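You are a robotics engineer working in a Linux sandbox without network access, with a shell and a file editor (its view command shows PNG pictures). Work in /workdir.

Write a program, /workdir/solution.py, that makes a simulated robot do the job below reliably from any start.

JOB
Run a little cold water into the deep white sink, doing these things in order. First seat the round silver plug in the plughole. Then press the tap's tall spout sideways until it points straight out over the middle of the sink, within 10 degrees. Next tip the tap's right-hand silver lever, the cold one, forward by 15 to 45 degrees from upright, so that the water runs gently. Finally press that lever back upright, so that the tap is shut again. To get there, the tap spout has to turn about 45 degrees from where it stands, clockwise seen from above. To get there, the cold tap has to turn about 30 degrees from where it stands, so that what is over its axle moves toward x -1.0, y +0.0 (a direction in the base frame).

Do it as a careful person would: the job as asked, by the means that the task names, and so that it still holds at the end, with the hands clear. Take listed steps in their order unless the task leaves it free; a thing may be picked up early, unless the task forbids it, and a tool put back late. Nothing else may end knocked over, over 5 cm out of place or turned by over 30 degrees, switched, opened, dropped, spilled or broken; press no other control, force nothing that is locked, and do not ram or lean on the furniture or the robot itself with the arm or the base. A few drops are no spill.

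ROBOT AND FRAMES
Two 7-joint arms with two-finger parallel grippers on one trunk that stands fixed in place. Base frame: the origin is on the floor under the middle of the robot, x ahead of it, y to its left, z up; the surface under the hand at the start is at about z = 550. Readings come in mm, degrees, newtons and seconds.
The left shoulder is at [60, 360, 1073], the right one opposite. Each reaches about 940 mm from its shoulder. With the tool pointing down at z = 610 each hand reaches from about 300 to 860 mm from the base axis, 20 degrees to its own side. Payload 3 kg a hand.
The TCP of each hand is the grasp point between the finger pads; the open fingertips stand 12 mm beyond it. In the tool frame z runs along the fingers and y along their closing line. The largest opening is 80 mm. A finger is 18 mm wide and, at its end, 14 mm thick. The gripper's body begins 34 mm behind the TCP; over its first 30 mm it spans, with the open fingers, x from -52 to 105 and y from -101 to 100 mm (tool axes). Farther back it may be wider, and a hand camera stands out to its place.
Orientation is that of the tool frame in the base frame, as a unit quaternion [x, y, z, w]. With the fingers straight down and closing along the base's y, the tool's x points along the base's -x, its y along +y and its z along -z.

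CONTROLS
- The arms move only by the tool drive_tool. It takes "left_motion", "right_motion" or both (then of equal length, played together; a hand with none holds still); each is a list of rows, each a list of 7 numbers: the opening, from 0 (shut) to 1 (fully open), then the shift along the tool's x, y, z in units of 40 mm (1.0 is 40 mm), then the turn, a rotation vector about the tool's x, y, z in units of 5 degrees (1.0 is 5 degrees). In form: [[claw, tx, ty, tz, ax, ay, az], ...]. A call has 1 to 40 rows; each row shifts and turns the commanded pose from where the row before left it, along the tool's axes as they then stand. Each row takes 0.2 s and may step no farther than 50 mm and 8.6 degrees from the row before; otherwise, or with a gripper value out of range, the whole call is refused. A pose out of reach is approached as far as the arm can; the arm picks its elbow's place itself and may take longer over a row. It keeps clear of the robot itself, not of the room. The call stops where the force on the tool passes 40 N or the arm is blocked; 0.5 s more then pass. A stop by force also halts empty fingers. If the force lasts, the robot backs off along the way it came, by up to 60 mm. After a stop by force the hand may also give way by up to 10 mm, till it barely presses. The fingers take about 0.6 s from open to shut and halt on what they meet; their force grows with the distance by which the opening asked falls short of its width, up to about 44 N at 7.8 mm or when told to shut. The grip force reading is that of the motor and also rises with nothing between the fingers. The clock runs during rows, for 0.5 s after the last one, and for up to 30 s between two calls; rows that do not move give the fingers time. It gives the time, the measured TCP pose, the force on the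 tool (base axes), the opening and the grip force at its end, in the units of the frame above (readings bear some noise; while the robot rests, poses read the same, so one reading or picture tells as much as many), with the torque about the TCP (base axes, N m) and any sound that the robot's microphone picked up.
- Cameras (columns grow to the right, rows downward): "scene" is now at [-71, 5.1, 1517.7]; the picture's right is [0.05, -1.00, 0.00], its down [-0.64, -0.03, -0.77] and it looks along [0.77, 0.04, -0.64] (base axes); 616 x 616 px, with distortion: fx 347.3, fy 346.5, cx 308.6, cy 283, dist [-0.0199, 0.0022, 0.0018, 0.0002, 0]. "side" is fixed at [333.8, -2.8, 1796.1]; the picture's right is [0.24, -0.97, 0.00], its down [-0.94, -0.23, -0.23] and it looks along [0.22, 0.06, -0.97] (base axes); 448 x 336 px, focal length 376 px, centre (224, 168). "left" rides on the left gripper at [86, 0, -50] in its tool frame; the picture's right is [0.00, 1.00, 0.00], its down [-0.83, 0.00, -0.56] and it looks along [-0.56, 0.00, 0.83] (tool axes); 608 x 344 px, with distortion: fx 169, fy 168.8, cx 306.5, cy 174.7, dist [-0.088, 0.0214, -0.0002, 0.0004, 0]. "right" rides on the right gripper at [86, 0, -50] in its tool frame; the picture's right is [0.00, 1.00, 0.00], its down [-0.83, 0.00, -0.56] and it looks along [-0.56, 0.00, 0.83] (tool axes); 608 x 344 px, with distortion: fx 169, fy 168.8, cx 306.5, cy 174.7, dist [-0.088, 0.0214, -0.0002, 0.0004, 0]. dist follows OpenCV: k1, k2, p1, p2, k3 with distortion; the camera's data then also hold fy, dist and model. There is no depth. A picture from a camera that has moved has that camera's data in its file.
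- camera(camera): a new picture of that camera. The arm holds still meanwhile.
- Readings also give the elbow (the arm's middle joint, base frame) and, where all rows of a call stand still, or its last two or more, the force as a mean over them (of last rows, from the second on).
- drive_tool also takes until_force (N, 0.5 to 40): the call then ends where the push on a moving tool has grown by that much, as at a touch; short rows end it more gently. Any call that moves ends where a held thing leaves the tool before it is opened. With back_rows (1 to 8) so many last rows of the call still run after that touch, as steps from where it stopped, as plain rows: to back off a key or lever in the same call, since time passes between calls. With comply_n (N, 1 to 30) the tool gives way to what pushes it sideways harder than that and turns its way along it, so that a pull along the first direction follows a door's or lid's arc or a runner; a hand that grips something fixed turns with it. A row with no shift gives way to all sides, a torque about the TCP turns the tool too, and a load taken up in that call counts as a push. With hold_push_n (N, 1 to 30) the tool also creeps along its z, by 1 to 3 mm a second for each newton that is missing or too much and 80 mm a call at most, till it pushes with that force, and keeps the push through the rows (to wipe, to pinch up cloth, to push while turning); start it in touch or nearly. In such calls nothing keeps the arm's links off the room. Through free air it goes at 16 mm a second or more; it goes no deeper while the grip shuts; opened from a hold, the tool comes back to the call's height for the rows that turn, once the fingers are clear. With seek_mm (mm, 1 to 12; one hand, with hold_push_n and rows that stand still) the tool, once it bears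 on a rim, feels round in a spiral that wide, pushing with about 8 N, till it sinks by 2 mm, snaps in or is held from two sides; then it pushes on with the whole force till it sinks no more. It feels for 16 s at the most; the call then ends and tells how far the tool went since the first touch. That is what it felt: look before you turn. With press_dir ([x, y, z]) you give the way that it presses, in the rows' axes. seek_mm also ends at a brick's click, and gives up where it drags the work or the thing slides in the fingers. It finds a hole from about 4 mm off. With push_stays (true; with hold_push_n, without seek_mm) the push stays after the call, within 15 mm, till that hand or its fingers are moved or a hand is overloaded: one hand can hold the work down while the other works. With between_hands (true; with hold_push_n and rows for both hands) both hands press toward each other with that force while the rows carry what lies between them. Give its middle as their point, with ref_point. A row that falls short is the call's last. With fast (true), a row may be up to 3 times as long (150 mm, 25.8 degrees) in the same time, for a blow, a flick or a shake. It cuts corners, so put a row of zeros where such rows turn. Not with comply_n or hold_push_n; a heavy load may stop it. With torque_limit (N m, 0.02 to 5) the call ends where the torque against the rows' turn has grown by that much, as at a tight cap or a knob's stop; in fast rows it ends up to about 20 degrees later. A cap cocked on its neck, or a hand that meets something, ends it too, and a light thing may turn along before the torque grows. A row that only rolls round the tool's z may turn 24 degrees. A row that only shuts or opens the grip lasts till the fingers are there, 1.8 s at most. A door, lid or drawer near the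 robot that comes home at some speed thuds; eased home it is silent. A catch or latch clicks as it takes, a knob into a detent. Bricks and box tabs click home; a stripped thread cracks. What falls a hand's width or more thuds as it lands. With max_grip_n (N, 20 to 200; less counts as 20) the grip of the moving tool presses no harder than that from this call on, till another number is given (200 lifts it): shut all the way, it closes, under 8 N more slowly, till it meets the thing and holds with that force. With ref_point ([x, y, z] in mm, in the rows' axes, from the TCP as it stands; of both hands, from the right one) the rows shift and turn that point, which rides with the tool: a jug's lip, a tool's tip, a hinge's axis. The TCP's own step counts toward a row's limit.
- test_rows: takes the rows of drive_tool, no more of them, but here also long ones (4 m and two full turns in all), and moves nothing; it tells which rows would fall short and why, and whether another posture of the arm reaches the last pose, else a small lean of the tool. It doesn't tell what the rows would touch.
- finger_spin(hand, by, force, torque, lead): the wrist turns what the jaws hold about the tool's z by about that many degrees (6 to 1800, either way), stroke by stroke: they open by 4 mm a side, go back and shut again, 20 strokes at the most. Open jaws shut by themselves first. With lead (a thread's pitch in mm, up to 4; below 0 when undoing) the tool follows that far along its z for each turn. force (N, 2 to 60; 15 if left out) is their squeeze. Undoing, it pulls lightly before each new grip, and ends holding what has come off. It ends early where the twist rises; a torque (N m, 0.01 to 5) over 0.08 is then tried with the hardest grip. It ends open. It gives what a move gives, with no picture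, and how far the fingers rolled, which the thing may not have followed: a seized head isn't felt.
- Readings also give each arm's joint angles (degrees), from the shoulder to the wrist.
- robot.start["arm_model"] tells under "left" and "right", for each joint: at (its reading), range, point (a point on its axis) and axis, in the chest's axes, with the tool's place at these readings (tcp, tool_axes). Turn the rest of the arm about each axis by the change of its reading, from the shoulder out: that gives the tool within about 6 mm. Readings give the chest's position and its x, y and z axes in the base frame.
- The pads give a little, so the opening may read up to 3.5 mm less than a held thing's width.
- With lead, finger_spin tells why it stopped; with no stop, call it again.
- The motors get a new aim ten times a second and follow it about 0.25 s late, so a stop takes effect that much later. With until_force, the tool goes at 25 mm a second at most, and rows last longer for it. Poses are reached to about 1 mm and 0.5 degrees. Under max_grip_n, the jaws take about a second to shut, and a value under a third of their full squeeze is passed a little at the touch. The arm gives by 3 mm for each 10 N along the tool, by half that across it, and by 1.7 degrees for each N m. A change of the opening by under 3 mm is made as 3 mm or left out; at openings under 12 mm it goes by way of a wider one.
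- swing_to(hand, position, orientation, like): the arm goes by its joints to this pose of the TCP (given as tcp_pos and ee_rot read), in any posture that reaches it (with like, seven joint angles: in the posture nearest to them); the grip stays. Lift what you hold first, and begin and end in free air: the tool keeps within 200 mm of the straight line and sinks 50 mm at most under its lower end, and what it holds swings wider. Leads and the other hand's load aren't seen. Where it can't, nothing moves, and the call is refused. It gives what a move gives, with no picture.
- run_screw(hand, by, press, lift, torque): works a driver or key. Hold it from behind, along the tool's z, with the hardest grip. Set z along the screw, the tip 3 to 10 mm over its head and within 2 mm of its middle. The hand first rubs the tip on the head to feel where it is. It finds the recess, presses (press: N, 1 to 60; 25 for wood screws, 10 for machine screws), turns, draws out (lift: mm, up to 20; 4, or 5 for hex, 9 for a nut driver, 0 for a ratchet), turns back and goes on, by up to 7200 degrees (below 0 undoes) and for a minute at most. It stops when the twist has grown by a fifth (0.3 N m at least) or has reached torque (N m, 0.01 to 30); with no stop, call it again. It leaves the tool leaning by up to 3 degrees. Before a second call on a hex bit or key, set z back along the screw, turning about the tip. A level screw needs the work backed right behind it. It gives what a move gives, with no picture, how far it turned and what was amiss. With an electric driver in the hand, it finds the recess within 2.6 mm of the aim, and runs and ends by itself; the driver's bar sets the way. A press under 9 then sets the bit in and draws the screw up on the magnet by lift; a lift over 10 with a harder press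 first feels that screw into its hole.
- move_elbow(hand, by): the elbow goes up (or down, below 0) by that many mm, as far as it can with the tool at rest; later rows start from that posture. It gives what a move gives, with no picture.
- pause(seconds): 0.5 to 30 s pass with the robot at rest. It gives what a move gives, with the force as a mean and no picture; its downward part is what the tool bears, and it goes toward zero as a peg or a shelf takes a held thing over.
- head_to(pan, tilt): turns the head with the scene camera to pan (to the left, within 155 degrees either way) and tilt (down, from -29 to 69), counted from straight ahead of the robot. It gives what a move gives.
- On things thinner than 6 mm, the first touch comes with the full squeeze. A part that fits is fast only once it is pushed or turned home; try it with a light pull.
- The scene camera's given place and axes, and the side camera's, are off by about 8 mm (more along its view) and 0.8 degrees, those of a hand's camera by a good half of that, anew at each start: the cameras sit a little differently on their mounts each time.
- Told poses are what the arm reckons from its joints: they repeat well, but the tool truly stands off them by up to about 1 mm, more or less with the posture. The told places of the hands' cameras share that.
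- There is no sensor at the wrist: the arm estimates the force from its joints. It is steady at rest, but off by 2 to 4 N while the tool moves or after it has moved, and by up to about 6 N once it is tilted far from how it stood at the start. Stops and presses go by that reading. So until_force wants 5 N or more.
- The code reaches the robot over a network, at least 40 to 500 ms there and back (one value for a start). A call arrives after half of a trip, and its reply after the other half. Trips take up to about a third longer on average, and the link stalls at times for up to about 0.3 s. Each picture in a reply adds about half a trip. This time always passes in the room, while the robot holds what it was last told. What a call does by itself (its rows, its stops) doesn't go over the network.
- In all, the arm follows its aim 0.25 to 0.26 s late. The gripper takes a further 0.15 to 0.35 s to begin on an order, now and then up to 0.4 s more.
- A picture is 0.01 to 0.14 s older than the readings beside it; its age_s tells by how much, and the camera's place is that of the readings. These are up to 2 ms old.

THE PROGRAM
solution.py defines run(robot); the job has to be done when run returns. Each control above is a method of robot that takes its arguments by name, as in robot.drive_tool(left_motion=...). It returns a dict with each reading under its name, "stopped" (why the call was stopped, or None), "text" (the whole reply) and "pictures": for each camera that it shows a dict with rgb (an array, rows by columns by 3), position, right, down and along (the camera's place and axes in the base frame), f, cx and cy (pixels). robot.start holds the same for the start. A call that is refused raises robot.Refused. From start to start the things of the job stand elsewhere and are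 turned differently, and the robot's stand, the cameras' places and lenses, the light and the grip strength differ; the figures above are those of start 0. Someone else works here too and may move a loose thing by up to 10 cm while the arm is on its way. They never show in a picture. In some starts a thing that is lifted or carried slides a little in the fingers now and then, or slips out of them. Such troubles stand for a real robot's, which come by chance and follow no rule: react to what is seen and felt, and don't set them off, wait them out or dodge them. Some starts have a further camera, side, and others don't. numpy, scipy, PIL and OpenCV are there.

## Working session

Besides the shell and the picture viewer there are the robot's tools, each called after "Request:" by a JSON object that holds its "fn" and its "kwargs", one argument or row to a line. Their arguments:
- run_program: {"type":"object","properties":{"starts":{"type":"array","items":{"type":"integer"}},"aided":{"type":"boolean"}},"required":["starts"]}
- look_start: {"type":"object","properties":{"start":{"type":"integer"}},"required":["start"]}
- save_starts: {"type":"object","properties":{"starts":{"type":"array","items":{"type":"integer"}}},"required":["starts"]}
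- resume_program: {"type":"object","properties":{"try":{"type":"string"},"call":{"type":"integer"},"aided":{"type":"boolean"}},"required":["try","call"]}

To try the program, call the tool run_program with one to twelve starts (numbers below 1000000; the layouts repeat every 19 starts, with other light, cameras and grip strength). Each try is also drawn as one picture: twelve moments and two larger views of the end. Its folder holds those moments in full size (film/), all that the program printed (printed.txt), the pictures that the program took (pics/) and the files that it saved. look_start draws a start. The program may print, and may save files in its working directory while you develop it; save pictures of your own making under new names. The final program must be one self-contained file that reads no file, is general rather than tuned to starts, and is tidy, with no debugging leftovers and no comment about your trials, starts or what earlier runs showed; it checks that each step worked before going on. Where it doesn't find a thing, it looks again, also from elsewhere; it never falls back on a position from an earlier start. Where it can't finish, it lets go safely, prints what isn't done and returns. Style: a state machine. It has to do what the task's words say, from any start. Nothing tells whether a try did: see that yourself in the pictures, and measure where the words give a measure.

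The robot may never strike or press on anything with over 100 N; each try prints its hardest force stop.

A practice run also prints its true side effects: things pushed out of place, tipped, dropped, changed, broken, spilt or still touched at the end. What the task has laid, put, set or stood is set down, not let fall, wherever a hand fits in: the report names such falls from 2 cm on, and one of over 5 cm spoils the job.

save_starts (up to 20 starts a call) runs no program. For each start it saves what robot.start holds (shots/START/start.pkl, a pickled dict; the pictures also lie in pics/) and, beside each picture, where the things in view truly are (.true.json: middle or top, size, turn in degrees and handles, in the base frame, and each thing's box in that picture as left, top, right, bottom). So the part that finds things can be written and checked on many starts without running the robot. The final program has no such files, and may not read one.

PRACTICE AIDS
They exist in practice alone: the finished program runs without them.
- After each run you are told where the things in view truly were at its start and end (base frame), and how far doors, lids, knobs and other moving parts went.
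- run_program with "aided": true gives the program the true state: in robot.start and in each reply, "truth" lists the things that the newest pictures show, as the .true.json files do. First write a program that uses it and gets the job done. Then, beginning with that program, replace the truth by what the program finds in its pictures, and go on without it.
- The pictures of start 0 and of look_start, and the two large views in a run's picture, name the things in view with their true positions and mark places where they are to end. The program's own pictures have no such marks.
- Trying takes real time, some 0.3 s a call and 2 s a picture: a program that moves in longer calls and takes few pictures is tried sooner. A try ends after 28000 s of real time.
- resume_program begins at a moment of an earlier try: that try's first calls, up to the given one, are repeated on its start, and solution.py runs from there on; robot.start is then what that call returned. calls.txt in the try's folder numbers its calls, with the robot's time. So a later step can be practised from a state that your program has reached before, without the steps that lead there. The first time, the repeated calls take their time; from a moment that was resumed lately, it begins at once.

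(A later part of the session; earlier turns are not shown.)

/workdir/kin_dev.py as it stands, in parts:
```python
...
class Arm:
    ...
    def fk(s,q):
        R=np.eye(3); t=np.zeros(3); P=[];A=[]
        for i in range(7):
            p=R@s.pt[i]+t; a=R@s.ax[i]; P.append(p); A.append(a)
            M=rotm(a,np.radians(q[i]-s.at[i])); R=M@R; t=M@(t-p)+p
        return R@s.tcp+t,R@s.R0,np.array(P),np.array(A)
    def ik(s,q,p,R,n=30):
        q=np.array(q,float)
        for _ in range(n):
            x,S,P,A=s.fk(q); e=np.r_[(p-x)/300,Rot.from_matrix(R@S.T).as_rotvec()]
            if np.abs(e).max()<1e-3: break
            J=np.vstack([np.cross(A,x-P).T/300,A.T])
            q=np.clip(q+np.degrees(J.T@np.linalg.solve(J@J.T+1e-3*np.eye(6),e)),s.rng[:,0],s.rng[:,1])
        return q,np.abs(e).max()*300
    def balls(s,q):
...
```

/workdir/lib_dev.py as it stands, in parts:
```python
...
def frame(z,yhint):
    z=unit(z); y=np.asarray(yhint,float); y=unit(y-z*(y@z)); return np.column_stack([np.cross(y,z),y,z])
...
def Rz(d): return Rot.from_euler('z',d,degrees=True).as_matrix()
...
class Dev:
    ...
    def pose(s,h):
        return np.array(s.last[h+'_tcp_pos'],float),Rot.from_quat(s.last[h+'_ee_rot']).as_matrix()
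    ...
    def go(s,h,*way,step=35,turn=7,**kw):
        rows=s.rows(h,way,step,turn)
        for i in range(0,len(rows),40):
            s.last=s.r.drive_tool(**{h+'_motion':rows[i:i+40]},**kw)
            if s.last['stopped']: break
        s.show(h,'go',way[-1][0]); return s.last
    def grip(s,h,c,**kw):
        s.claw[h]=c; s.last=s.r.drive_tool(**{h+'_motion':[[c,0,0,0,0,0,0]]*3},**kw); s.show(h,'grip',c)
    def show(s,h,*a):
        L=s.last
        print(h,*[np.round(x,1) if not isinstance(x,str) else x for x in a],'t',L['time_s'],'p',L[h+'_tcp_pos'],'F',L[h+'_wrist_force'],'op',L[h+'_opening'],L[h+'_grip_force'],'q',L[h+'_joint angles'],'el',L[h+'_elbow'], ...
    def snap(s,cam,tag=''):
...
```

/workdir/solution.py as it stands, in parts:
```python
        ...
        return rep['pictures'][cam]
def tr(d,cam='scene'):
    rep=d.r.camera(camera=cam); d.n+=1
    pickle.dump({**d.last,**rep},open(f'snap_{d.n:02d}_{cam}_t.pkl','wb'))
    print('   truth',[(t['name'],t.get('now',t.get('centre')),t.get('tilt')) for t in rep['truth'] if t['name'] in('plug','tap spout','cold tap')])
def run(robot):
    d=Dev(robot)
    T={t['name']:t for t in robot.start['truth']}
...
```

View /workdir/my/a.png

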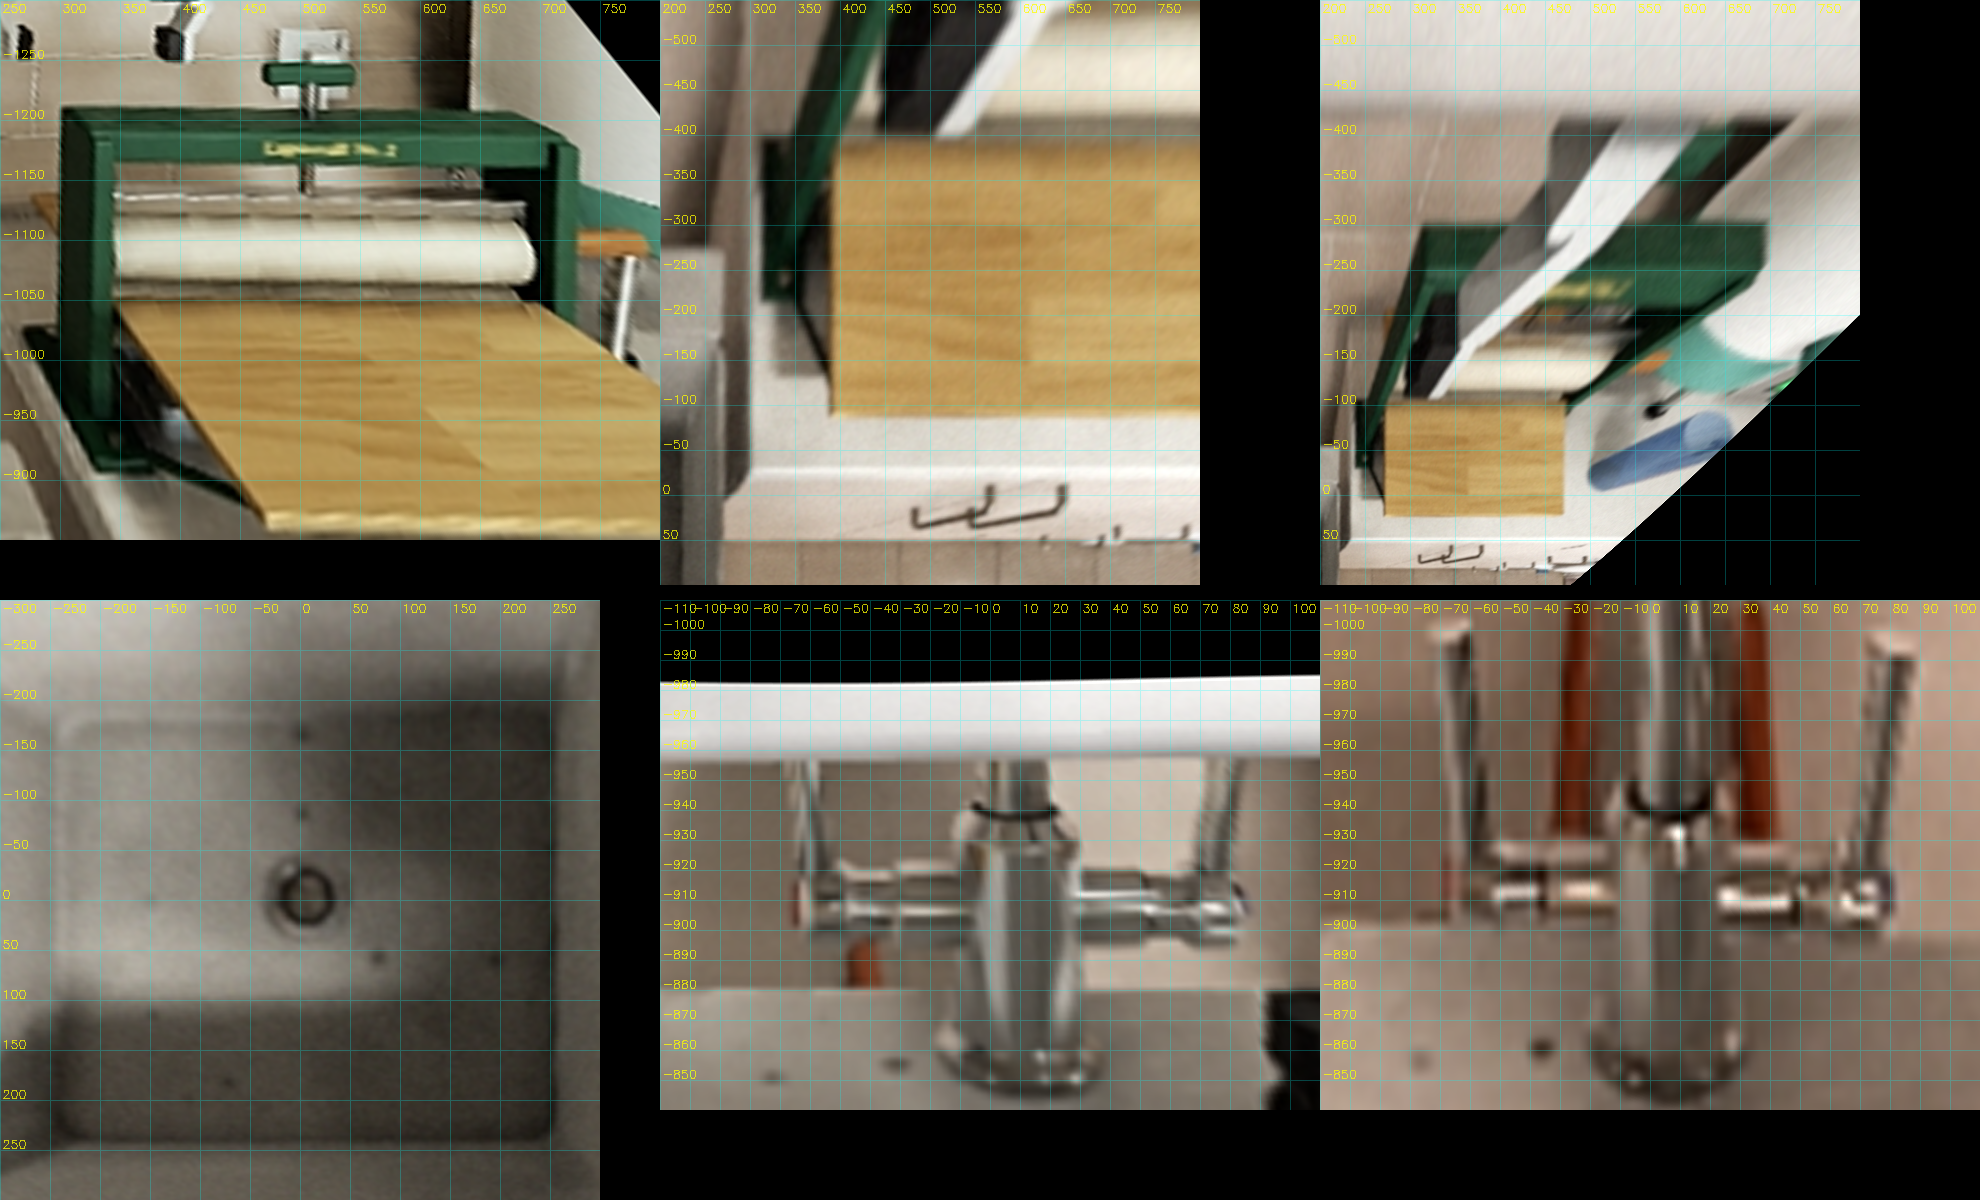

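View /workdir/my/b.png

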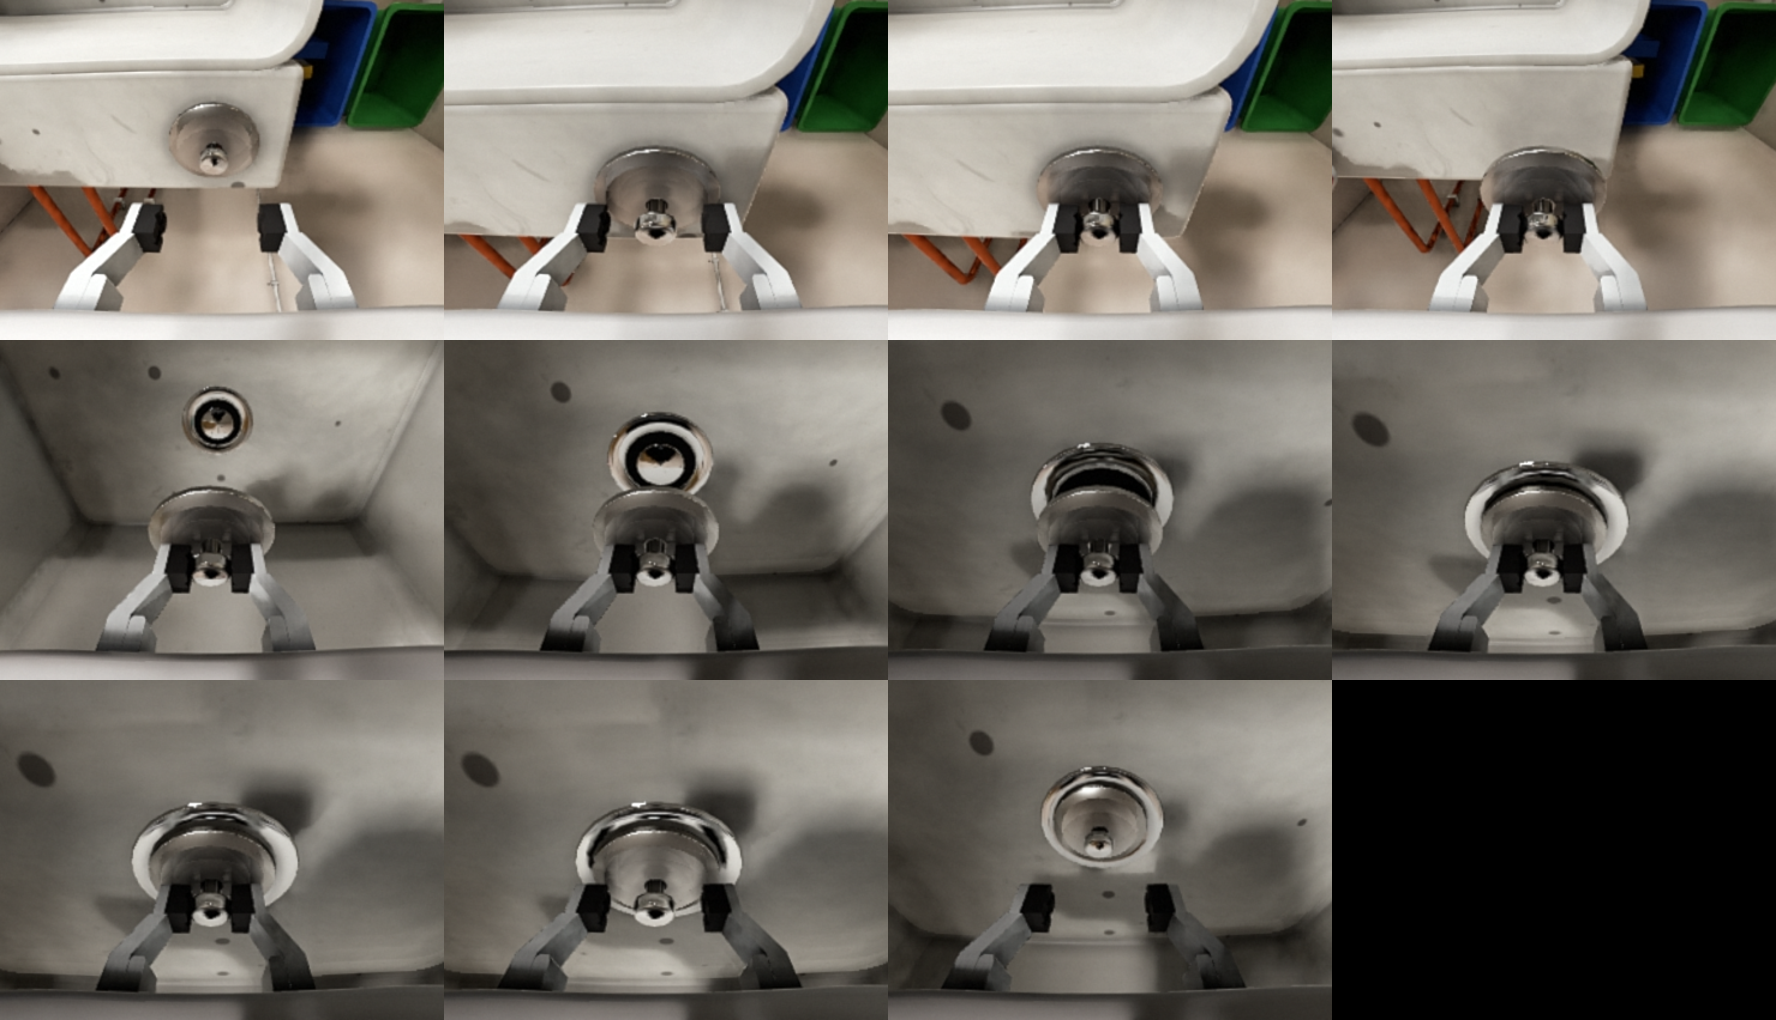

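```bash
cd /workdir; cat > plan_dev.py <<'E'
from kin_dev import *
BOXES={'front':([-290,-285,530],[-262,285,862]),'left':([-290,268,530],[220,285,862]),'right':([-290,-285,530],[220,-268,862]),
 'ledge':([205,-280,530],[322,280,860]),'counter':([25,-2000,0],[600,-297,912]),'mangle':([240,-760,900],[375,-325,1172]),'board':([60,-700,900],[250,-355,1025]),
 'screw':([265,-575,1170],[345,-485,1220]),'wall':([500,-2000,0],[600,2000,3000]),'switch':([105,285,1370],[170,375,1470]),'airer':([130,310,1400],[520,1200,1465]),'towel':([200,400,1170],[420,1200,1440]),
 'pegs':([280,-630,1490],[500,-380,1800])}
def tap_pts(a,lever=0):
    d=np.array([-np.cos(np.radians(a)),-np.sin(np.radians(a)),0]); o=np.array([272.,0,0]); P=[]
    for z in range(865,950,10): P.append((*(o+[0,0,z]),23))
    for z in range(950,1115,10): P.append((*(o+[0,0,z]),13))
    for t in np.radians(np.arange(0,181,6)): P.append((*(o+d*(95-95*np.cos(t))+[0,0,1115+95*np.sin(t)]),13))
    for z in range(1070,1115,10): P.append((*(o+d*190+[0,0,z]),14))
    for s,l in((1,0),(-1,lever)):
        for y in range(20,70,10): P.append((*(o+[0,s*y,910]),12))
        for h in range(10,85,6): P.append((*(o+[-h*np.sin(np.radians(l)),s*(64+h*.125),910+h*np.cos(np.radians(l))]),7))
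    return np.array(P)
def clear(B,H,a,lever=0):
    C=B[:,:3]-[H[0],H[1],0]; r=B[:,3]; best=(1e9,'',0)
    for n,(lo,hi) in BOXES.items():
        d=np.linalg.norm(np.maximum(np.maximum(lo-C,C-hi),0),axis=1)-r
        if d.min()<best[0]: best=(d.min(),n,d.argmin())
    T=tap_pts(a,lever); d=(np.linalg.norm(C[:,None]-T[None,:,:3],axis=2)-r[:,None]-T[None,:,3]).min(1)
    return best,(d[:17].min(),d[:17].argmin()),d[17:].min()
def follow(arm,q,way,n=8):
    p,R=arm.fk(q)[:2]; Q=[]; err=0
    for p1,R1 in way:
        rv=Rot.from_matrix(R.T@R1).as_rotvec()
        for t in np.arange(1,n+1)/n:
            q,e=arm.ik(q,p+(p1-p)*t,R@Rot.from_rotvec(rv*t).as_matrix()); Q.append(q); err=max(err,e)
        p,R=p1,R1
    return Q,err
def margin(arm,q): 
    m=np.minimum(q-arm.rng[:,0],arm.rng[:,1]-q); return m.min(),m.argmin()+1
st=pickle.load(open('shots/0/start.pkl','rb')); AR=Arm(st,'right'); AL=Arm(st,'left')
QR=np.array([9.2,-38.4,-2.8,128.1,-1.6,90.2,6.9])
STANDS=[(465,0),(465,-100),(465,50),(515,50),(565,0),(565,-100),(565,50),(415,100),(415,-150)]
E
python3 - <<'E'
from plan_dev import *
for el,lag in[(45,0),(55,0),(55,1),(65,1),(45,1)]:
  print('elev',el,'fixed-yaw' if lag else '')
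  for H in STANDS:
    A=np.array([H[0]+272,H[1],0]); way=[]
    for a in(45,30,15,0):
        rad=np.array([-np.cos(np.radians(a)),-np.sin(np.radians(a)),0]); tan=np.array([-np.sin(np.radians(a)),np.cos(np.radians(a)),0])
        out=rad*np.cos(np.radians(el))+[0,0,np.sin(np.radians(el))]
        R=frame(-out,tan)
        if lag: R=Rz(15*(1-a/45))@R
        way.append((A+rad*95+[0,0,1115]+out*97-28*tan,R))
    Q,e=follow(AR,QR,way); Q=Q[7::8]
    cs=[clear(AR.balls(q),H,a) for q,a in zip(Q,(45,30,15,0))]
    print(H,'err %.1f'%e,'lim',np.round(min(margin(AR,q) for q in Q)),'box',[(round(c[0][0]),c[0][1]) for c in cs][::3],'arm',round(min(c[1][0] for c in cs)),'hand',round(min(c[2] for c in cs)),np.round(Q[0]),np.round(Q[-1]))
E
```

```text
elev 45 
(465, 0) err 0.3 lim [43.  4.] box [(93, 'mangle'), (241, 'switch')] arm 59 hand 16 [ 37.  -7. -17. 124.  38.  26. -54.] [  6.  -8.  28. 123. -41.  32.  65.]
(465, -100) err 0.3 lim [34.  4.] box [(93, 'mangle'), (241, 'switch')] arm 59 hand 16 [ 39. -12. -29. 127.  38.  31. -63.] [-11. -21.  34. 136. -19.  21.  42.]
(465, 50) err 0.3 lim [47.  4.] box [(93, 'mangle'), (241, 'switch')] arm 59 hand 16 [ 35.  -3. -10. 121.  36.  23. -48.] [ 22.  -2.  18. 116. -47.  39.  71.]
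(515, 50) err 0.3 lim [48.  6.] box [(93, 'mangle'), (241, 'switch')] arm 59 hand 16 [ 30.   5.  -7. 111.  38.  27. -51.] [ 44.   5.  -6. 108. -44.  37.  67.]
(565, 0) err 0.3 lim [51.  6.] box [(93, 'mangle'), (241, 'switch')] arm 59 hand 16 [ 25.  10. -10. 103.  42.  33. -58.] [ 52.   7. -22. 107. -37.  31.  57.]
(565, -100) err 0.3 lim [48.  6.] box [(93, 'mangle'), (241, 'switch')] arm 59 hand 16 [ 26.   8. -20. 105.  48.  40. -69.] [ 33.  -1. -12. 118. -38.  25.  50.]
(565, 50) err 0.3 lim [51.  6.] box [(93, 'mangle'), (241, 'switch')] arm 59 hand 16 [ 25.  13.  -4. 100.  37.  30. -51.] [ 59.  13. -27. 101. -34.  34.  58.]
(415, 100) err 0.3 lim [42.  7.] box [(93, 'mangle'), (241, 'switch')] arm 59 hand 16 [ 37.  -7.  -4. 126.  28.  18. -36.] [ 15.  -2.  34. 115. -47.  44.  77.]
(415, -150) err 0.3 lim [24.  4.] box [(93, 'mangle'), (241, 'switch')] arm 59 hand 16 [ 41. -24. -34. 136.  28.  31. -60.] [-10. -34.  32. 148.   1.  20.  23.]
elev 55 
(465, 0) err 0.3 lim [53.  4.] box [(110, 'mangle'), (228, 'switch')] arm 59 hand 16 [ 28.  -3.  -8. 115.  23.  38. -40.] [ 24.  -4.  11. 115. -28.  43.  52.]
(465, -100) err 0.2 lim [44.  4.] box [(110, 'mangle'), (228, 'switch')] arm 59 hand 16 [ 28.  -7. -18. 119.  26.  42. -51.] [ 13. -14.  12. 126. -20.  36.  38.]
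(465, 50) err 0.3 lim [57.  4.] box [(110, 'mangle'), (228, 'switch')] arm 59 hand 16 [ 27.   0.  -3. 112.  20.  37. -34.] [ 31.   1.   9. 108. -31.  47.  57.]
(515, 50) err 0.3 lim [66.  6.] box [(110, 'mangle'), (228, 'switch')] arm 59 hand 16 [ 24.   8.  -2. 101.  21.  40. -36.] [ 40.   8.  -3. 100. -28.  46.  52.]
(565, 0) err 0.2 lim [68.  6.] box [(110, 'mangle'), (228, 'switch')] arm 59 hand 16 [ 21.  14.  -5.  93.  25.  44. -43.] [ 42.  11. -13.  98. -22.  43.  43.]
(565, -100) err 0.3 lim [63.  4.] box [(110, 'mangle'), (228, 'switch')] arm 59 hand 16 [ 20.  11. -14.  96.  32.  48. -54.] [ 34.   3. -12. 109. -20.  37.  34.]
(565, 50) err 0.2 lim [69.  6.] box [(110, 'mangle'), (228, 'switch')] arm 59 hand 16 [ 21.  17.  -1.  89.  21.  43. -36.] [ 46.  16. -13.  90. -21.  46.  45.]
(415, 100) err 0.3 lim [54.  4.] box [(110, 'mangle'), (228, 'switch')] arm 59 hand 16 [ 28.  -4.   2. 117.  15.  34. -24.] [ 29.   1.  19. 107. -34.  51.  64.]
(415, -150) err 0.2 lim [34.  4.] box [(110, 'mangle'), (228, 'switch')] arm 59 hand 15 [ 31. -18. -24. 128.  21.  42. -51.] [  4. -27.  17. 138.  -8.  35.  28.]
elev 55 fixed-yaw
(465, 0) err 0.1 lim [52.  4.] box [(110, 'mangle'), (230, 'mangle')] arm 59 hand 16 [ 28.  -3.  -8. 115.  23.  38. -40.] [ 25.  -6.   8. 119. -17.  34.  30.]
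(465, -100) err 0.1 lim [44.  4.] box [(110, 'mangle'), (231, 'mangle')] arm 59 hand 16 [ 28.  -7. -18. 119.  26.  42. -51.] [ 18. -14.   6. 129.  -8.  31.  15.]
(465, 50) err 0.1 lim [57.  4.] box [(110, 'mangle'), (230, 'mangle')] arm 59 hand 16 [ 27.   0.  -3. 112.  20.  37. -34.] [ 30.  -1.   7. 112. -21.  37.  36.]
(515, 50) err 0.1 lim [66.  4.] box [(110, 'mangle'), (231, 'mangle')] arm 59 hand 16 [ 24.   8.  -2. 101.  21.  40. -36.] [ 37.   6.  -2. 104. -18.  38.  31.]
(565, 0) err 0.1 lim [67.  6.] box [(110, 'mangle'), (231, 'mangle')] arm 59 hand 16 [ 21.  14.  -5.  93.  25.  44. -43.] [ 38.   9. -10. 101. -11.  36.  21.]
(565, -100) err 0.1 lim [63.  4.] box [(110, 'mangle'), (231, 'mangle')] arm 59 hand 16 [ 20.  11. -14.  96.  32.  48. -54.] [ 32.   2. -11. 111.  -5.  32.   9.]
(565, 50) err 0.1 lim [68.  6.] box [(110, 'mangle'), (231, 'mangle')] arm 59 hand 16 [ 21.  17.  -1.  89.  21.  43. -36.] [ 41.  14.  -9.  94. -12.  39.  25.]
(415, 100) err 0.1 lim [54.  4.] box [(110, 'mangle'), (230, 'mangle')] arm 59 hand 16 [ 28.  -4.   2. 117.  15.  34. -24.] [ 28.  -1.  16. 112. -26.  40.  45.]
(415, -150) err 0.1 lim [34.  4.] box [(110, 'mangle'), (231, 'mangle')] arm 59 hand 16 [ 31. -18. -24. 128.  21.  42. -51.] [ 13. -26.   8. 140.  -0.  31.   6.]
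elev 65 fixed-yaw
(465, 0) err 0.1 lim [64.  4.] box [(129, 'mangle'), (226, 'mangle')] arm 59 hand 16 [ 23.   2.  -3. 104.  13.  52. -31.] [ 29.  -1.   4. 108. -10.  49.  23.]
(465, -100) err 0.1 lim [56.  4.] box [(129, 'mangle'), (226, 'mangle')] arm 59 hand 16 [ 22.  -2. -12. 108.  17.  54. -42.] [ 23.  -9.   1. 118.  -5.  47.  12.]
(465, 50) err 0.1 lim [70.  4.] box [(129, 'mangle'), (226, 'mangle')] arm 59 hand 16 [ 23.   6.   1. 100.  11.  52. -26.] [ 32.   5.   5. 101. -12.  52.  28.]
(515, 50) err 0.1 lim [80.  4.] box [(129, 'mangle'), (226, 'mangle')] arm 59 hand 16 [ 21.  15.   1.  88.  11.  55. -27.] [ 35.  12.  -0.  91. -10.  53.  24.]
(565, 0) err 0.1 lim [72.  4.] box [(129, 'mangle'), (226, 'mangle')] arm 59 hand 16 [ 18.  21.  -2.  78.  14.  59. -33.] [34. 16. -6. 87. -5. 53. 15.]
(565, -100) err 0.1 lim [76.  4.] box [(129, 'mangle'), (226, 'mangle')] arm 59 hand 16 [ 16.  17.  -9.  84.  20.  61. -44.] [ 29.   8. -10.  98.  -1.  50.   6.]
(565, 50) err 0.1 lim [67.  4.] box [(129, 'mangle'), (226, 'mangle')] arm 59 hand 16 [ 20.  25.   1.  73.  11.  60. -28.] [36. 21. -5. 79. -7. 56. 19.]
(415, 100) err 0.1 lim [66.  4.] box [(129, 'mangle'), (226, 'mangle')] arm 59 hand 16 [ 25.   2.   6. 105.   8.  49. -18.] [ 32.   4.  12. 102. -16.  53.  36.]
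(415, -150) err 0.1 lim [45.  4.] box [(129, 'mangle'), (226, 'mangle')] arm 59 hand 16 [ 24. -13. -17. 119.  14.  54. -45.] [ 18. -21.   2. 129.  -2.  47.   7.]
elev 45 fixed-yaw
(465, 0) err 0.2 lim [42.  4.] box [(93, 'mangle'), (236, 'mangle')] arm 59 hand 16 [ 37.  -7. -17. 124.  38.  26. -54.] [ 10.  -9.  21. 128. -28.  20.  41.]
(465, -100) err 0.2 lim [35.  4.] box [(93, 'mangle'), (236, 'mangle')] arm 59 hand 16 [ 39. -12. -29. 127.  38.  31. -63.] [  5. -18.  19. 139.  -5.  14.  15.]
(465, 50) err 0.3 lim [47.  4.] box [(93, 'mangle'), (236, 'mangle')] arm 59 hand 16 [ 35.  -3. -10. 121.  36.  23. -48.] [ 22.  -4.  15. 121. -37.  25.  51.]
(515, 50) err 0.3 lim [49.  6.] box [(93, 'mangle'), (236, 'mangle')] arm 59 hand 16 [ 30.   5.  -7. 111.  38.  27. -51.] [ 41.   3.  -6. 113. -34.  24.  46.]
(565, 0) err 0.3 lim [49.  6.] box [(93, 'mangle'), (236, 'mangle')] arm 59 hand 16 [ 25.  10. -10. 103.  42.  33. -58.] [ 47.   6. -19. 111. -23.  20.  32.]
(565, -100) err 0.3 lim [49.  6.] box [(93, 'mangle'), (236, 'mangle')] arm 59 hand 16 [ 26.   8. -20. 105.  48.  40. -69.] [ 32.  -1. -12. 121. -14.  16.  17.]
(565, 50) err 0.3 lim [50.  6.] box [(93, 'mangle'), (236, 'mangle')] arm 59 hand 16 [ 25.  13.  -4. 100.  37.  30. -51.] [ 53.  11. -22. 105. -22.  23.  35.]
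(415, 100) err 0.3 lim [44.  4.] box [(93, 'mangle'), (236, 'mangle')] arm 59 hand 16 [ 37.  -7.  -4. 126.  28.  18. -36.] [ 15.  -5.  29. 120. -40.  29.  59.]
(415, -150) err 0.2 lim [25.  4.] box [(93, 'mangle'), (236, 'mangle')] arm 59 hand 16 [ 41. -24. -34. 136.  28.  31. -60.] [  6. -31.  16. 149.   8.  16.   2.]
```

```bash
cd /workdir; python3 - <<'E'
from plan_dev import *
res=[]
for az in(15,30,45,60,75):      # heading of the fingers, from +x toward +y
 for el in(35,45,55,65):
  for roll in(-30,0,30,60):
    z=np.array([np.cos(np.radians(az))*np.cos(np.radians(el)),np.sin(np.radians(az))*np.cos(np.radians(el)),-np.sin(np.radians(el))])
    R=frame(z,[-np.sin(np.radians(az)),np.cos(np.radians(az)),0])@Rz(-roll)
    W=[]
    for H in STANDS[:7]:
        L=np.array([H[0]+272,H[1]-74,978.])
        Q,e=follow(AR,QR,[(L+[-40,-110,110],R),(L+[35,0,0],R),(L+[-70,0,-10],R)],4); Q=Q[3:]
        cs=[clear(AR.balls(q),H,0) for q in Q]
        W.append((-e,min(margin(AR,q)[0] for q in Q),min(c[0][0] for c in cs),min(c[1][0] for c in cs),min(c[2] for c in cs)))
    W=np.array(W).min(0); res.append((az,el,roll,*np.round(W),np.round(R[:,1],2)))
for r in res:
    if r[3]>-2 and r[5]>15 and r[6]>25 and r[7]>8: print(*r)
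E
```

```text
(no output)
```

```bash
cd /workdir; cat > t1.py <<'E'
from plan_dev import *
res=[]
for az in(10,25,40,55):      # heading of the fingers, from +x toward +y
 for el in(25,35,45,55):
  for roll in(-90,-60,-30,0,30,60,90):
    z=np.array([np.cos(np.radians(az))*np.cos(np.radians(el)),np.sin(np.radians(az))*np.cos(np.radians(el)),-np.sin(np.radians(el))])
    R=frame(z,[-np.sin(np.radians(az)),np.cos(np.radians(az)),0])@Rz(-roll)
    W=[]
    for H in [(465,-100),(465,50),(565,50),(565,-100)]:
        L=np.array([H[0]+272,H[1]-74,978.])
        Q,e=follow(AR,QR,[(L+[-40,-110,110],R),(L+[35,0,0],R),(L+[-60,0,-10],R)],3); Q=Q[2:]
        cs=[clear(AR.balls(q),H,0) for q in Q]
        W.append((-e,min(margin(AR,q)[0] for q in Q),min(c[0][0] for c in cs),min(c[1][0] for c in cs),min(c[2] for c in cs)))
    W=np.array(W).min(0); res.append((az,el,roll,*np.round(W),np.round(R[:,1],2)))
res.sort(key=lambda r:-min(r[3]*3+30,r[4],r[5],r[6],r[7]*2))
for r in res[:25]: print(*r)
E
python3 t1.py
```

```text
55 25 -90 -0.0 42.0 33.0 40.0 4.0 [0.24 0.35 0.91]
55 25 -60 -0.0 41.0 16.0 40.0 4.0 [-0.2   0.59  0.78]
55 35 -90 -0.0 45.0 33.0 40.0 4.0 [0.33 0.47 0.82]
55 35 -60 -0.0 44.0 15.0 40.0 4.0 [-0.12  0.69  0.71]
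55 35 60 -0.0 21.0 15.0 40.0 4.0 [-0.69 -0.12 -0.71]
55 45 -90 -0.0 43.0 36.0 32.0 4.0 [0.41 0.58 0.71]
55 45 -60 -0.0 43.0 16.0 32.0 4.0 [-0.06  0.79  0.61]
55 45 60 -0.0 40.0 15.0 27.0 4.0 [-0.76 -0.21 -0.61]
55 45 90 -0.0 15.0 34.0 30.0 4.0 [-0.41 -0.58 -0.71]
55 55 -90 -0.0 39.0 46.0 3.0 4.0 [0.47 0.67 0.57]
55 55 60 -0.0 38.0 18.0 1.0 3.0 [-0.82 -0.29 -0.5 ]
55 55 90 -0.0 24.0 40.0 1.0 4.0 [-0.47 -0.67 -0.57]
55 25 30 -0.0 0.0 15.0 40.0 1.0 [-0.83  0.32 -0.45]
55 45 -30 -0.0 43.0 -3.0 32.0 1.0 [-0.51  0.79  0.35]
40 45 -90 -0.0 29.0 61.0 -2.0 -2.0 [0.54 0.45 0.71]
40 45 -60 -0.0 30.0 41.0 -2.0 -2.0 [0.15 0.78 0.61]
40 45 90 -1.0 0.0 24.0 -3.0 -2.0 [-0.54 -0.45 -0.71]
55 35 30 -0.0 19.0 24.0 40.0 -2.0 [-0.87  0.26 -0.41]
55 55 -30 -0.0 39.0 3.0 2.0 -2.0 [-0.47  0.83  0.29]
55 55 0 -0.0 39.0 21.0 2.0 -2.0 [-0.82  0.57 -0.  ]
40 45 60 -0.0 25.0 16.0 -1.0 -3.0 [-0.79 -0.01 -0.61]
55 35 -30 -0.0 44.0 -6.0 40.0 -1.0 [-0.54  0.73  0.41]
55 45 30 -0.0 42.0 22.0 32.0 -3.0 [-0.91  0.21 -0.35]
55 55 30 -0.0 39.0 22.0 2.0 -3.0 [-0.94  0.16 -0.29]
55 25 -30 -0.0 39.0 -7.0 40.0 -3.0 [-0.59  0.67  0.45]
```

```bash
cd /workdir; cat > t1.py <<'E'
from plan_dev import *
res=[]
T=tap_pts(0); T=T[~((T[:,1]<-55)&(T[:,2]>915))]
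def hand(B,H):
    C=B[17:,:3]-[H[0],H[1],0]
    return (np.linalg.norm(C[:,None]-T[None,:,:3],axis=2)-B[17:,3][:,None]-T[None,:,3]).min()
for az in(45,55,65,75):      # heading of the fingers, from +x toward +y
 for el in(35,45,55,62):
  for roll in(-90,0,30,60):
    z=np.array([np.cos(np.radians(az))*np.cos(np.radians(el)),np.sin(np.radians(az))*np.cos(np.radians(el)),-np.sin(np.radians(el))])
    R=frame(z,[-np.sin(np.radians(az)),np.cos(np.radians(az)),0])@Rz(-roll)
    W=[]
    for H in [(465,-100),(465,50),(565,50),(565,-100)]:
        L=np.array([H[0]+272,H[1]-74,980.])
        Q,e=follow(AR,QR,[(L+[-40,-110,110],R),(L+[28,0,0],R),(L+[-60,0,-10],R)],3); Q=Q[5:]
        Bs=[AR.balls(q) for q in Q]
        W.append((-e,min(margin(AR,q)[0] for q in Q),min(clear(B[:17],H,0)[0][0] if 0 else 99 for B in Bs),min(clear(B,H,0)[0][0] for B in Bs),min(clear(B,H,0)[1][0] for B in Bs),min(hand(B,H) for B in Bs)))
    W=np.array(W).min(0); res.append((az,el,roll,*np.round(W),clear(Bs[0],H,0)[0][1:],np.round(R[:,1],2)))
res.sort(key=lambda r:-min(r[3]*3+40,r[4]*2,r[6],r[7],r[8]*1.5))
print('az el roll err lim - box arm-tap hand-tap')
for r in res[:24]: print(*r)
E
python3 t1.py
```

```text
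az el roll err lim - box arm-tap hand-tap
55 35 -90 -0.0 46.0 99.0 53.0 42.0 33.0 ('mangle', np.int64(14)) [0.33 0.47 0.82]
55 35 0 -0.0 45.0 99.0 51.0 42.0 47.0 ('mangle', np.int64(14)) [-0.82  0.57 -0.  ]
55 35 30 -0.0 20.0 99.0 53.0 42.0 58.0 ('mangle', np.int64(14)) [-0.87  0.26 -0.41]
55 35 60 -0.0 23.0 99.0 53.0 42.0 51.0 ('mangle', np.int64(14)) [-0.69 -0.12 -0.71]
65 45 0 -0.0 41.0 99.0 45.0 46.0 51.0 ('mangle', np.int64(14)) [-0.91  0.42 -0.  ]
65 45 30 -0.0 41.0 99.0 45.0 46.0 65.0 ('mangle', np.int64(14)) [-0.93  0.05 -0.35]
65 45 60 -0.0 36.0 99.0 45.0 43.0 40.0 ('mangle', np.int64(14)) [-0.71 -0.34 -0.61]
45 35 -90 -0.0 42.0 99.0 57.0 36.0 32.0 ('ledge', np.int64(17)) [0.41 0.41 0.82]
45 35 0 -0.0 46.0 99.0 52.0 36.0 34.0 ('ledge', np.int64(27)) [-0.71  0.71 -0.  ]
75 45 0 -0.0 35.0 99.0 33.0 50.0 60.0 ('mangle', np.int64(14)) [-0.97  0.26 -0.  ]
75 45 30 -0.0 34.0 99.0 33.0 50.0 59.0 ('mangle', np.int64(14)) [-0.93 -0.12 -0.35]
75 45 60 -0.0 31.0 99.0 33.0 50.0 34.0 ('mangle', np.int64(14)) [-0.64 -0.46 -0.61]
55 45 0 -0.0 45.0 99.0 66.0 32.0 40.0 ('mangle', np.int64(14)) [-0.82  0.57  0.  ]
55 45 30 -0.0 44.0 99.0 66.0 32.0 58.0 ('mangle', np.int64(14)) [-0.91  0.21 -0.35]
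55 45 60 -0.0 41.0 99.0 66.0 29.0 45.0 ('mangle', np.int64(14)) [-0.76 -0.21 -0.61]
55 45 -90 -0.0 45.0 99.0 66.0 32.0 19.0 ('mangle', np.int64(14)) [0.41 0.58 0.71]
65 45 -90 -0.0 42.0 99.0 45.0 46.0 19.0 ('mangle', np.int64(14)) [0.3  0.64 0.71]
75 55 0 -4.0 25.0 99.0 65.0 28.0 51.0 ('mangle', np.int64(14)) [-0.97  0.26  0.  ]
75 45 -90 -0.0 36.0 99.0 33.0 50.0 18.0 ('mangle', np.int64(14)) [0.18 0.68 0.71]
75 55 30 -4.0 25.0 99.0 66.0 27.0 47.0 ('mangle', np.int64(14)) [-0.94 -0.17 -0.29]
75 55 60 -4.0 25.0 99.0 66.0 27.0 20.0 ('mangle', np.int64(14)) [-0.67 -0.56 -0.5 ]
45 35 60 -0.0 12.0 99.0 67.0 33.0 46.0 ('ledge', np.int64(25)) [-0.7   0.   -0.71]
65 35 -90 -0.0 44.0 99.0 23.0 46.0 34.0 ('mangle', np.int64(14)) [0.24 0.52 0.82]
65 35 0 -0.0 42.0 99.0 23.0 46.0 58.0 ('mangle', np.int64(14)) [-0.91  0.42  0.  ]
```

```bash
cd /workdir; sed -n 22,32p runs/004_start0/calls.txt
python3 - <<'E'
s=open('lib_dev.py').read()
s=s.replace("""        s.show(h,'go',way[-1][0]); return s.last""","""        s.show(h,'go',way[-1][0])
        if not kw and (s.last['stopped'] or np.linalg.norm(s.pose(h)[0]-way[-1][0])>14): raise RuntimeError(s.last['text'])
        return s.last""")
s=s.replace("'el',L[h+'_elbow'],'stop',L['stopped'],'pics',list(L.get('pictures',{})))","'stop',str(L['stopped'])[:70],[k+':'+str(L[k]) for k in L if any(w in k for w in('sound','hear','lean','click','thud','water'))])")
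s+='''
def tr(d,cam='scene'):
    rep=d.r.camera(camera=cam); d.n+=1
    pickle.dump({**d.last,**rep},open(f'snap_{d.n:02d}_{cam}_t.pkl','wb'))
    print('   truth',d.n,cam,[(t['name'],t.get('now',t.get('centre'))) for t in rep.get('truth',[]) if t['name'] in('plug','tap spout','cold tap')])
'''
open('lib_dev.py','w').write(s)
E
cat lib_dev.py > solution.py; cat >> solution.py <<'E'
def run(robot):
    d=Dev(robot)
    A=np.array([737.,0,0]); d.claw['left']=.6
    d.claw['right']=0
    def sp(a,off=0,back=0,el=50):
        rad=np.array([-np.cos(np.radians(a)),-np.sin(np.radians(a)),0]); tan=np.array([-np.sin(np.radians(a)),np.cos(np.radians(a)),0])
        out=rad*np.cos(np.radians(el))+[0,0,np.sin(np.radians(el))]
        return A+rad*95+[0,0,1115]+out*(95+back)+tan*off, frame(-out,tan)
    d.go('right',sp(45,-55,130)); tr(d,'right'); tr(d)
    d.go('right',sp(45,-55,0)); tr(d,'right')
    d.go('right',sp(45,-28),step=4); tr(d,'right')
    d.go('right',*[sp(a,-28) for a in np.arange(42,20,-1.5)]); tr(d,'right'); tr(d)
    d.go('right',*[sp(a,-28) for a in np.arange(19.5,-1,-1.5)]); tr(d,'right')
    d.go('right',sp(0,-60),sp(0,-60,100)); tr(d,'right'); tr(d)
    az,el=np.radians([62,43]); z=np.array([np.cos(az)*np.cos(el),np.sin(az)*np.cos(el),-np.sin(el)])
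    Rl=frame(z,[-1,0,0]); L=A+[0,-74,978]
    d.go('right',(A+[-150,-170,1230],sp(25)[1]),(L+[0,0,0]-130*z,Rl)); tr(d,'right'); tr(d)
    d.go('right',(L+[0,0,0]-55*z,Rl)); tr(d,'right')
    d.go('right',(L+[32,0,0]-45*z,Rl),(L+[32,0,0],Rl),step=15); tr(d,'right')
    for x in(20,10,0,-14):
        d.go('right',(L+[x,0,0],Rl),step=3); tr(d,'right')
    print(d.last['text'])
    d.go('right',(L+[-4,0,0],Rl),(L-55*z,Rl),step=15); tr(d,'right'); tr(d); tr(d,'side')
    d.go('right',(L+[-72,0,-6]-55*z,Rl),(L+[-72,0,-6],Rl),step=20); tr(d,'right')
    d.go('right',(L+[-35,0,0],Rl),step=3); tr(d,'right')
    d.go('right',(L+[-10,0,0],Rl),step=0.8,until_force=12); print(d.last['text']); tr(d,'right')
    d.go('right',(L+[-40,0,0],Rl),(L+[-40,0,0]-55*z,Rl),(L-55*z,Rl),step=20); tr(d,'right'); tr(d)
E
```

```text
22 37.6 s drive_tool
23 38.1 s camera
24 39.7 s drive_tool
25 40.2 s camera
26 45.4 s drive_tool
27 49.1 s drive_tool
28 49.6 s camera
29 50.2 s camera
30 52.2 s drive_tool
31 52.6 s camera
32 55.0 s drive_tool
```

Request:
{"fn": "resume_program", "kwargs": {
  "try": "runs/004_start0",
  "call": 26,
  "aided": true
}}

```text
start 0: the program ran to its end; ended at 110 s after 43 calls; force stops 0; side effects: none; picture: runs/005_start0/film.png
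truly, at the start (base frame, mm): plug middle [734.0, 220.0, 873.0], turned -90.0 degrees; deep sink plug hole top [465.0, 0.0, 550.0], turned -90.0 degrees; tap spout middle [682.0, -55.0, 1130.0], turned to 45.0 degrees (shut 0.0, open 60.0); cold tap middle [737.0, -64.0, 931.0], turned to -0.0 degrees (shut 0.0, open 85.0); hot tap middle [737.0, 63.0, 931.0], turned to 0.0 degrees (shut 0.0, open 85.0); hand towel middle [830.0, 561.0, 1312.0], its own corners [[821.0, 696.0, 1179.0], [815.0, 418.0, 1195.0], [848.0, 433.0, 1184.0], [835.0, 701.0, 1201.0]], 7% lying open
truly, at the end (base frame, mm): plug middle [465.0, -2.0, 564.0], turned -90.0 degrees; deep sink plug hole top [465.0, 0.0, 550.0], turned -90.0 degrees; tap spout middle [659.0, -2.0, 1130.0], turned to 1.0 degrees (shut 0.0, open 60.0); cold tap middle [737.0, -64.0, 931.0], turned to -0.0 degrees (shut 0.0, open 85.0); hot tap middle [737.0, 63.0, 931.0], turned to 0.0 degrees (shut 0.0, open 85.0); heated airer switch middle [577.0, 330.0, 1416.0], turned to -10.0 degrees (shut -10.0, open 10.0); mangle top roller middle [770.0, -530.0, 1052.0], turned to 0.0 degrees (shut 0.0, open 360.0); mangle roller yoke middle [770.0, -530.0, 1092.0], slid to 0.0 (shut 0.0, open 4.0); mangle drip tray middle [770.0, -530.0, 925.0], turned -90.0 degrees; mangle crank middle [770.0, -543.0, 995.0], turned to -0.0 degrees (shut 0.0, open 360.0)
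truly, parts that move: tap spout turns from 0 (shut) to 60 (open) degrees: 45 at the start, 1 to 45 on the way, 1 at the end; cold tap turns from 0 (shut) to 85 (open) degrees: -0 at the start, -0 to 30.6 on the way, -0 at the end; hot tap turns from 0 (shut) to 85 (open) degrees: 0 at the start, 0 to 0 on the way, 0 at the end; mangle pressure screw turns from 0 (shut) to 270 (open) degrees: 0 at the start, 0 to 0 on the way, 0 at the end; mangle roller yoke slides from 0 (shut) to 4 (open) mm: 0 at the start, 0 to 0 on the way, 0 at the end; mangle top roller turns from 0 (shut) to 360 (open) degrees: 0 at the start, 0 to 0 on the way, 0 at the end; heated airer switch turns from -10 (shut) to 10 (open) degrees: -10 at the start, -10 to -10 on the way, -10 at the end; carousel peg turns from 0 (shut) to 17 (open) degrees: -0 at the start, -0 to -0 on the way, -0 at the end
90.3 p [716.8, -107.6, 1015.0] F [2.5, -0.1, -2.2] op 0.0 34.5 q [58.9, 28.5, -48.2, 107.3, 86.1, 48.2, -122.0] stop None []
   truth 18 right [('plug', [465.0, -2.0, 564.0]), ('tap spout', 1.0), ('cold tap', 30.6)]
   truth 19 scene [('plug', [465.0, -2.0, 564.0]), ('tap spout', 1.0), ('cold tap', 30.6)]
   truth 20 side [('plug', [465.0, -2.0, 564.0]), ('tap spout', 1.0), ('cold tap', 30.6)]
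right go [665. -74. 972.] t 94.8 p [664.7, -75.2, 972.3] F [1.5, -1.9, -1.3] op 0.0 33.8 q [64.3, 26.0, -45.8, 115.5, 92.3, 41.7, -128.1] stop None []
   truth 21 right [('plug', [465.0, -2.0, 564.0]), ('tap spout', 1.0), ('cold tap', 30.6)]
right go [702. -74. 978.] t 99.0 p [701.6, -73.3, 979.2] F [-2.2, -0.3, 0.5] op 0.0 34.1 q [60.3, 30.8, -44.8, 108.2, 90.9, 44.6, -124.4] stop None []
   truth 22 right [('plug', [465.0, -2.0, 564.0]), ('tap spout', 1.0), ('cold tap', 11.7)]
right go [727. -74. 978.] t 105.8 p [715.1, -73.0, 979.6] F [-4.7, -0.5, -0.3] op 0.0 34.0 q [58.4, 32.9, -44.2, 105.3, 90.3, 45.8, -123.1] stop stopped in row 26 (right hand): the force on the tool changed by as mu []
time_s: 105.8
left_tcp_pos: [399.7, 298.3, 1100.7]
left_ee_rot: [0.0, 1.0, 0.002, -0.001]
left_wrist_force: [-0.6, -1.5, -0.8]
left_ft_torque: [0.14, -0.27, 0.01]
left_opening: 47.7
left_grip_force: 0.0
left_joint angles: [14.7, -38.0, -3.9, 149.6, -2.7, 68.6, 12.8]
left_elbow: [-64.0, 397.9, 1373.1]
right_tcp_pos: [715.1, -73.0, 979.6]
right_ee_rot: [-0.601, 0.694, 0.142, 0.371]
right_wrist_force: [-4.7, -0.5, -0.3]
right_ft_torque: [0.07, -0.01, -0.08]
right_opening: 0.0
right_grip_force: 34.0
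right_joint angles: [58.4, 32.9, -44.2, 105.3, 90.3, 45.8, -123.1]
right_elbow: [224.8, -202.1, 1306.1]
right joints allow a turn about the tool's z of: [240.0, -80.0]
chest position: [-0.3, 0.0, 1073.0]
chest axes: [[1.0, 0.0, 0.0003], [0.0, 1.0, 0.0], [-0.0003, 0.0, 1.0]]
head pan, tilt: [3.1, 39.9]
stopped in row 26 (right hand): the force on the tool changed by as much as was asked; the commanded pose now lies on the row's line, as far along as the tool got
   truth 23 right [('plug', [465.0, -2.0, 564.0]), ('tap spout', 1.0), ('cold tap', -0.0)]
right go [ 718.1 -109.5 1015.5] t 108.7 p [719.9, -109.8, 1013.9] F [1.3, -1.5, -2.1] op 0.0 34.0 q [56.4, 28.1, -45.6, 106.7, 84.9, 47.9, -121.9] stop None []
   truth 24 right [('plug', [465.0, -2.0, 564.0]), ('tap spout', 1.0), ('cold tap', -0.0)]
   truth 25 scene [('plug', [465.0, -2.0, 564.0]), ('tap spout', 1.0), ('cold tap', -0.0)]
```

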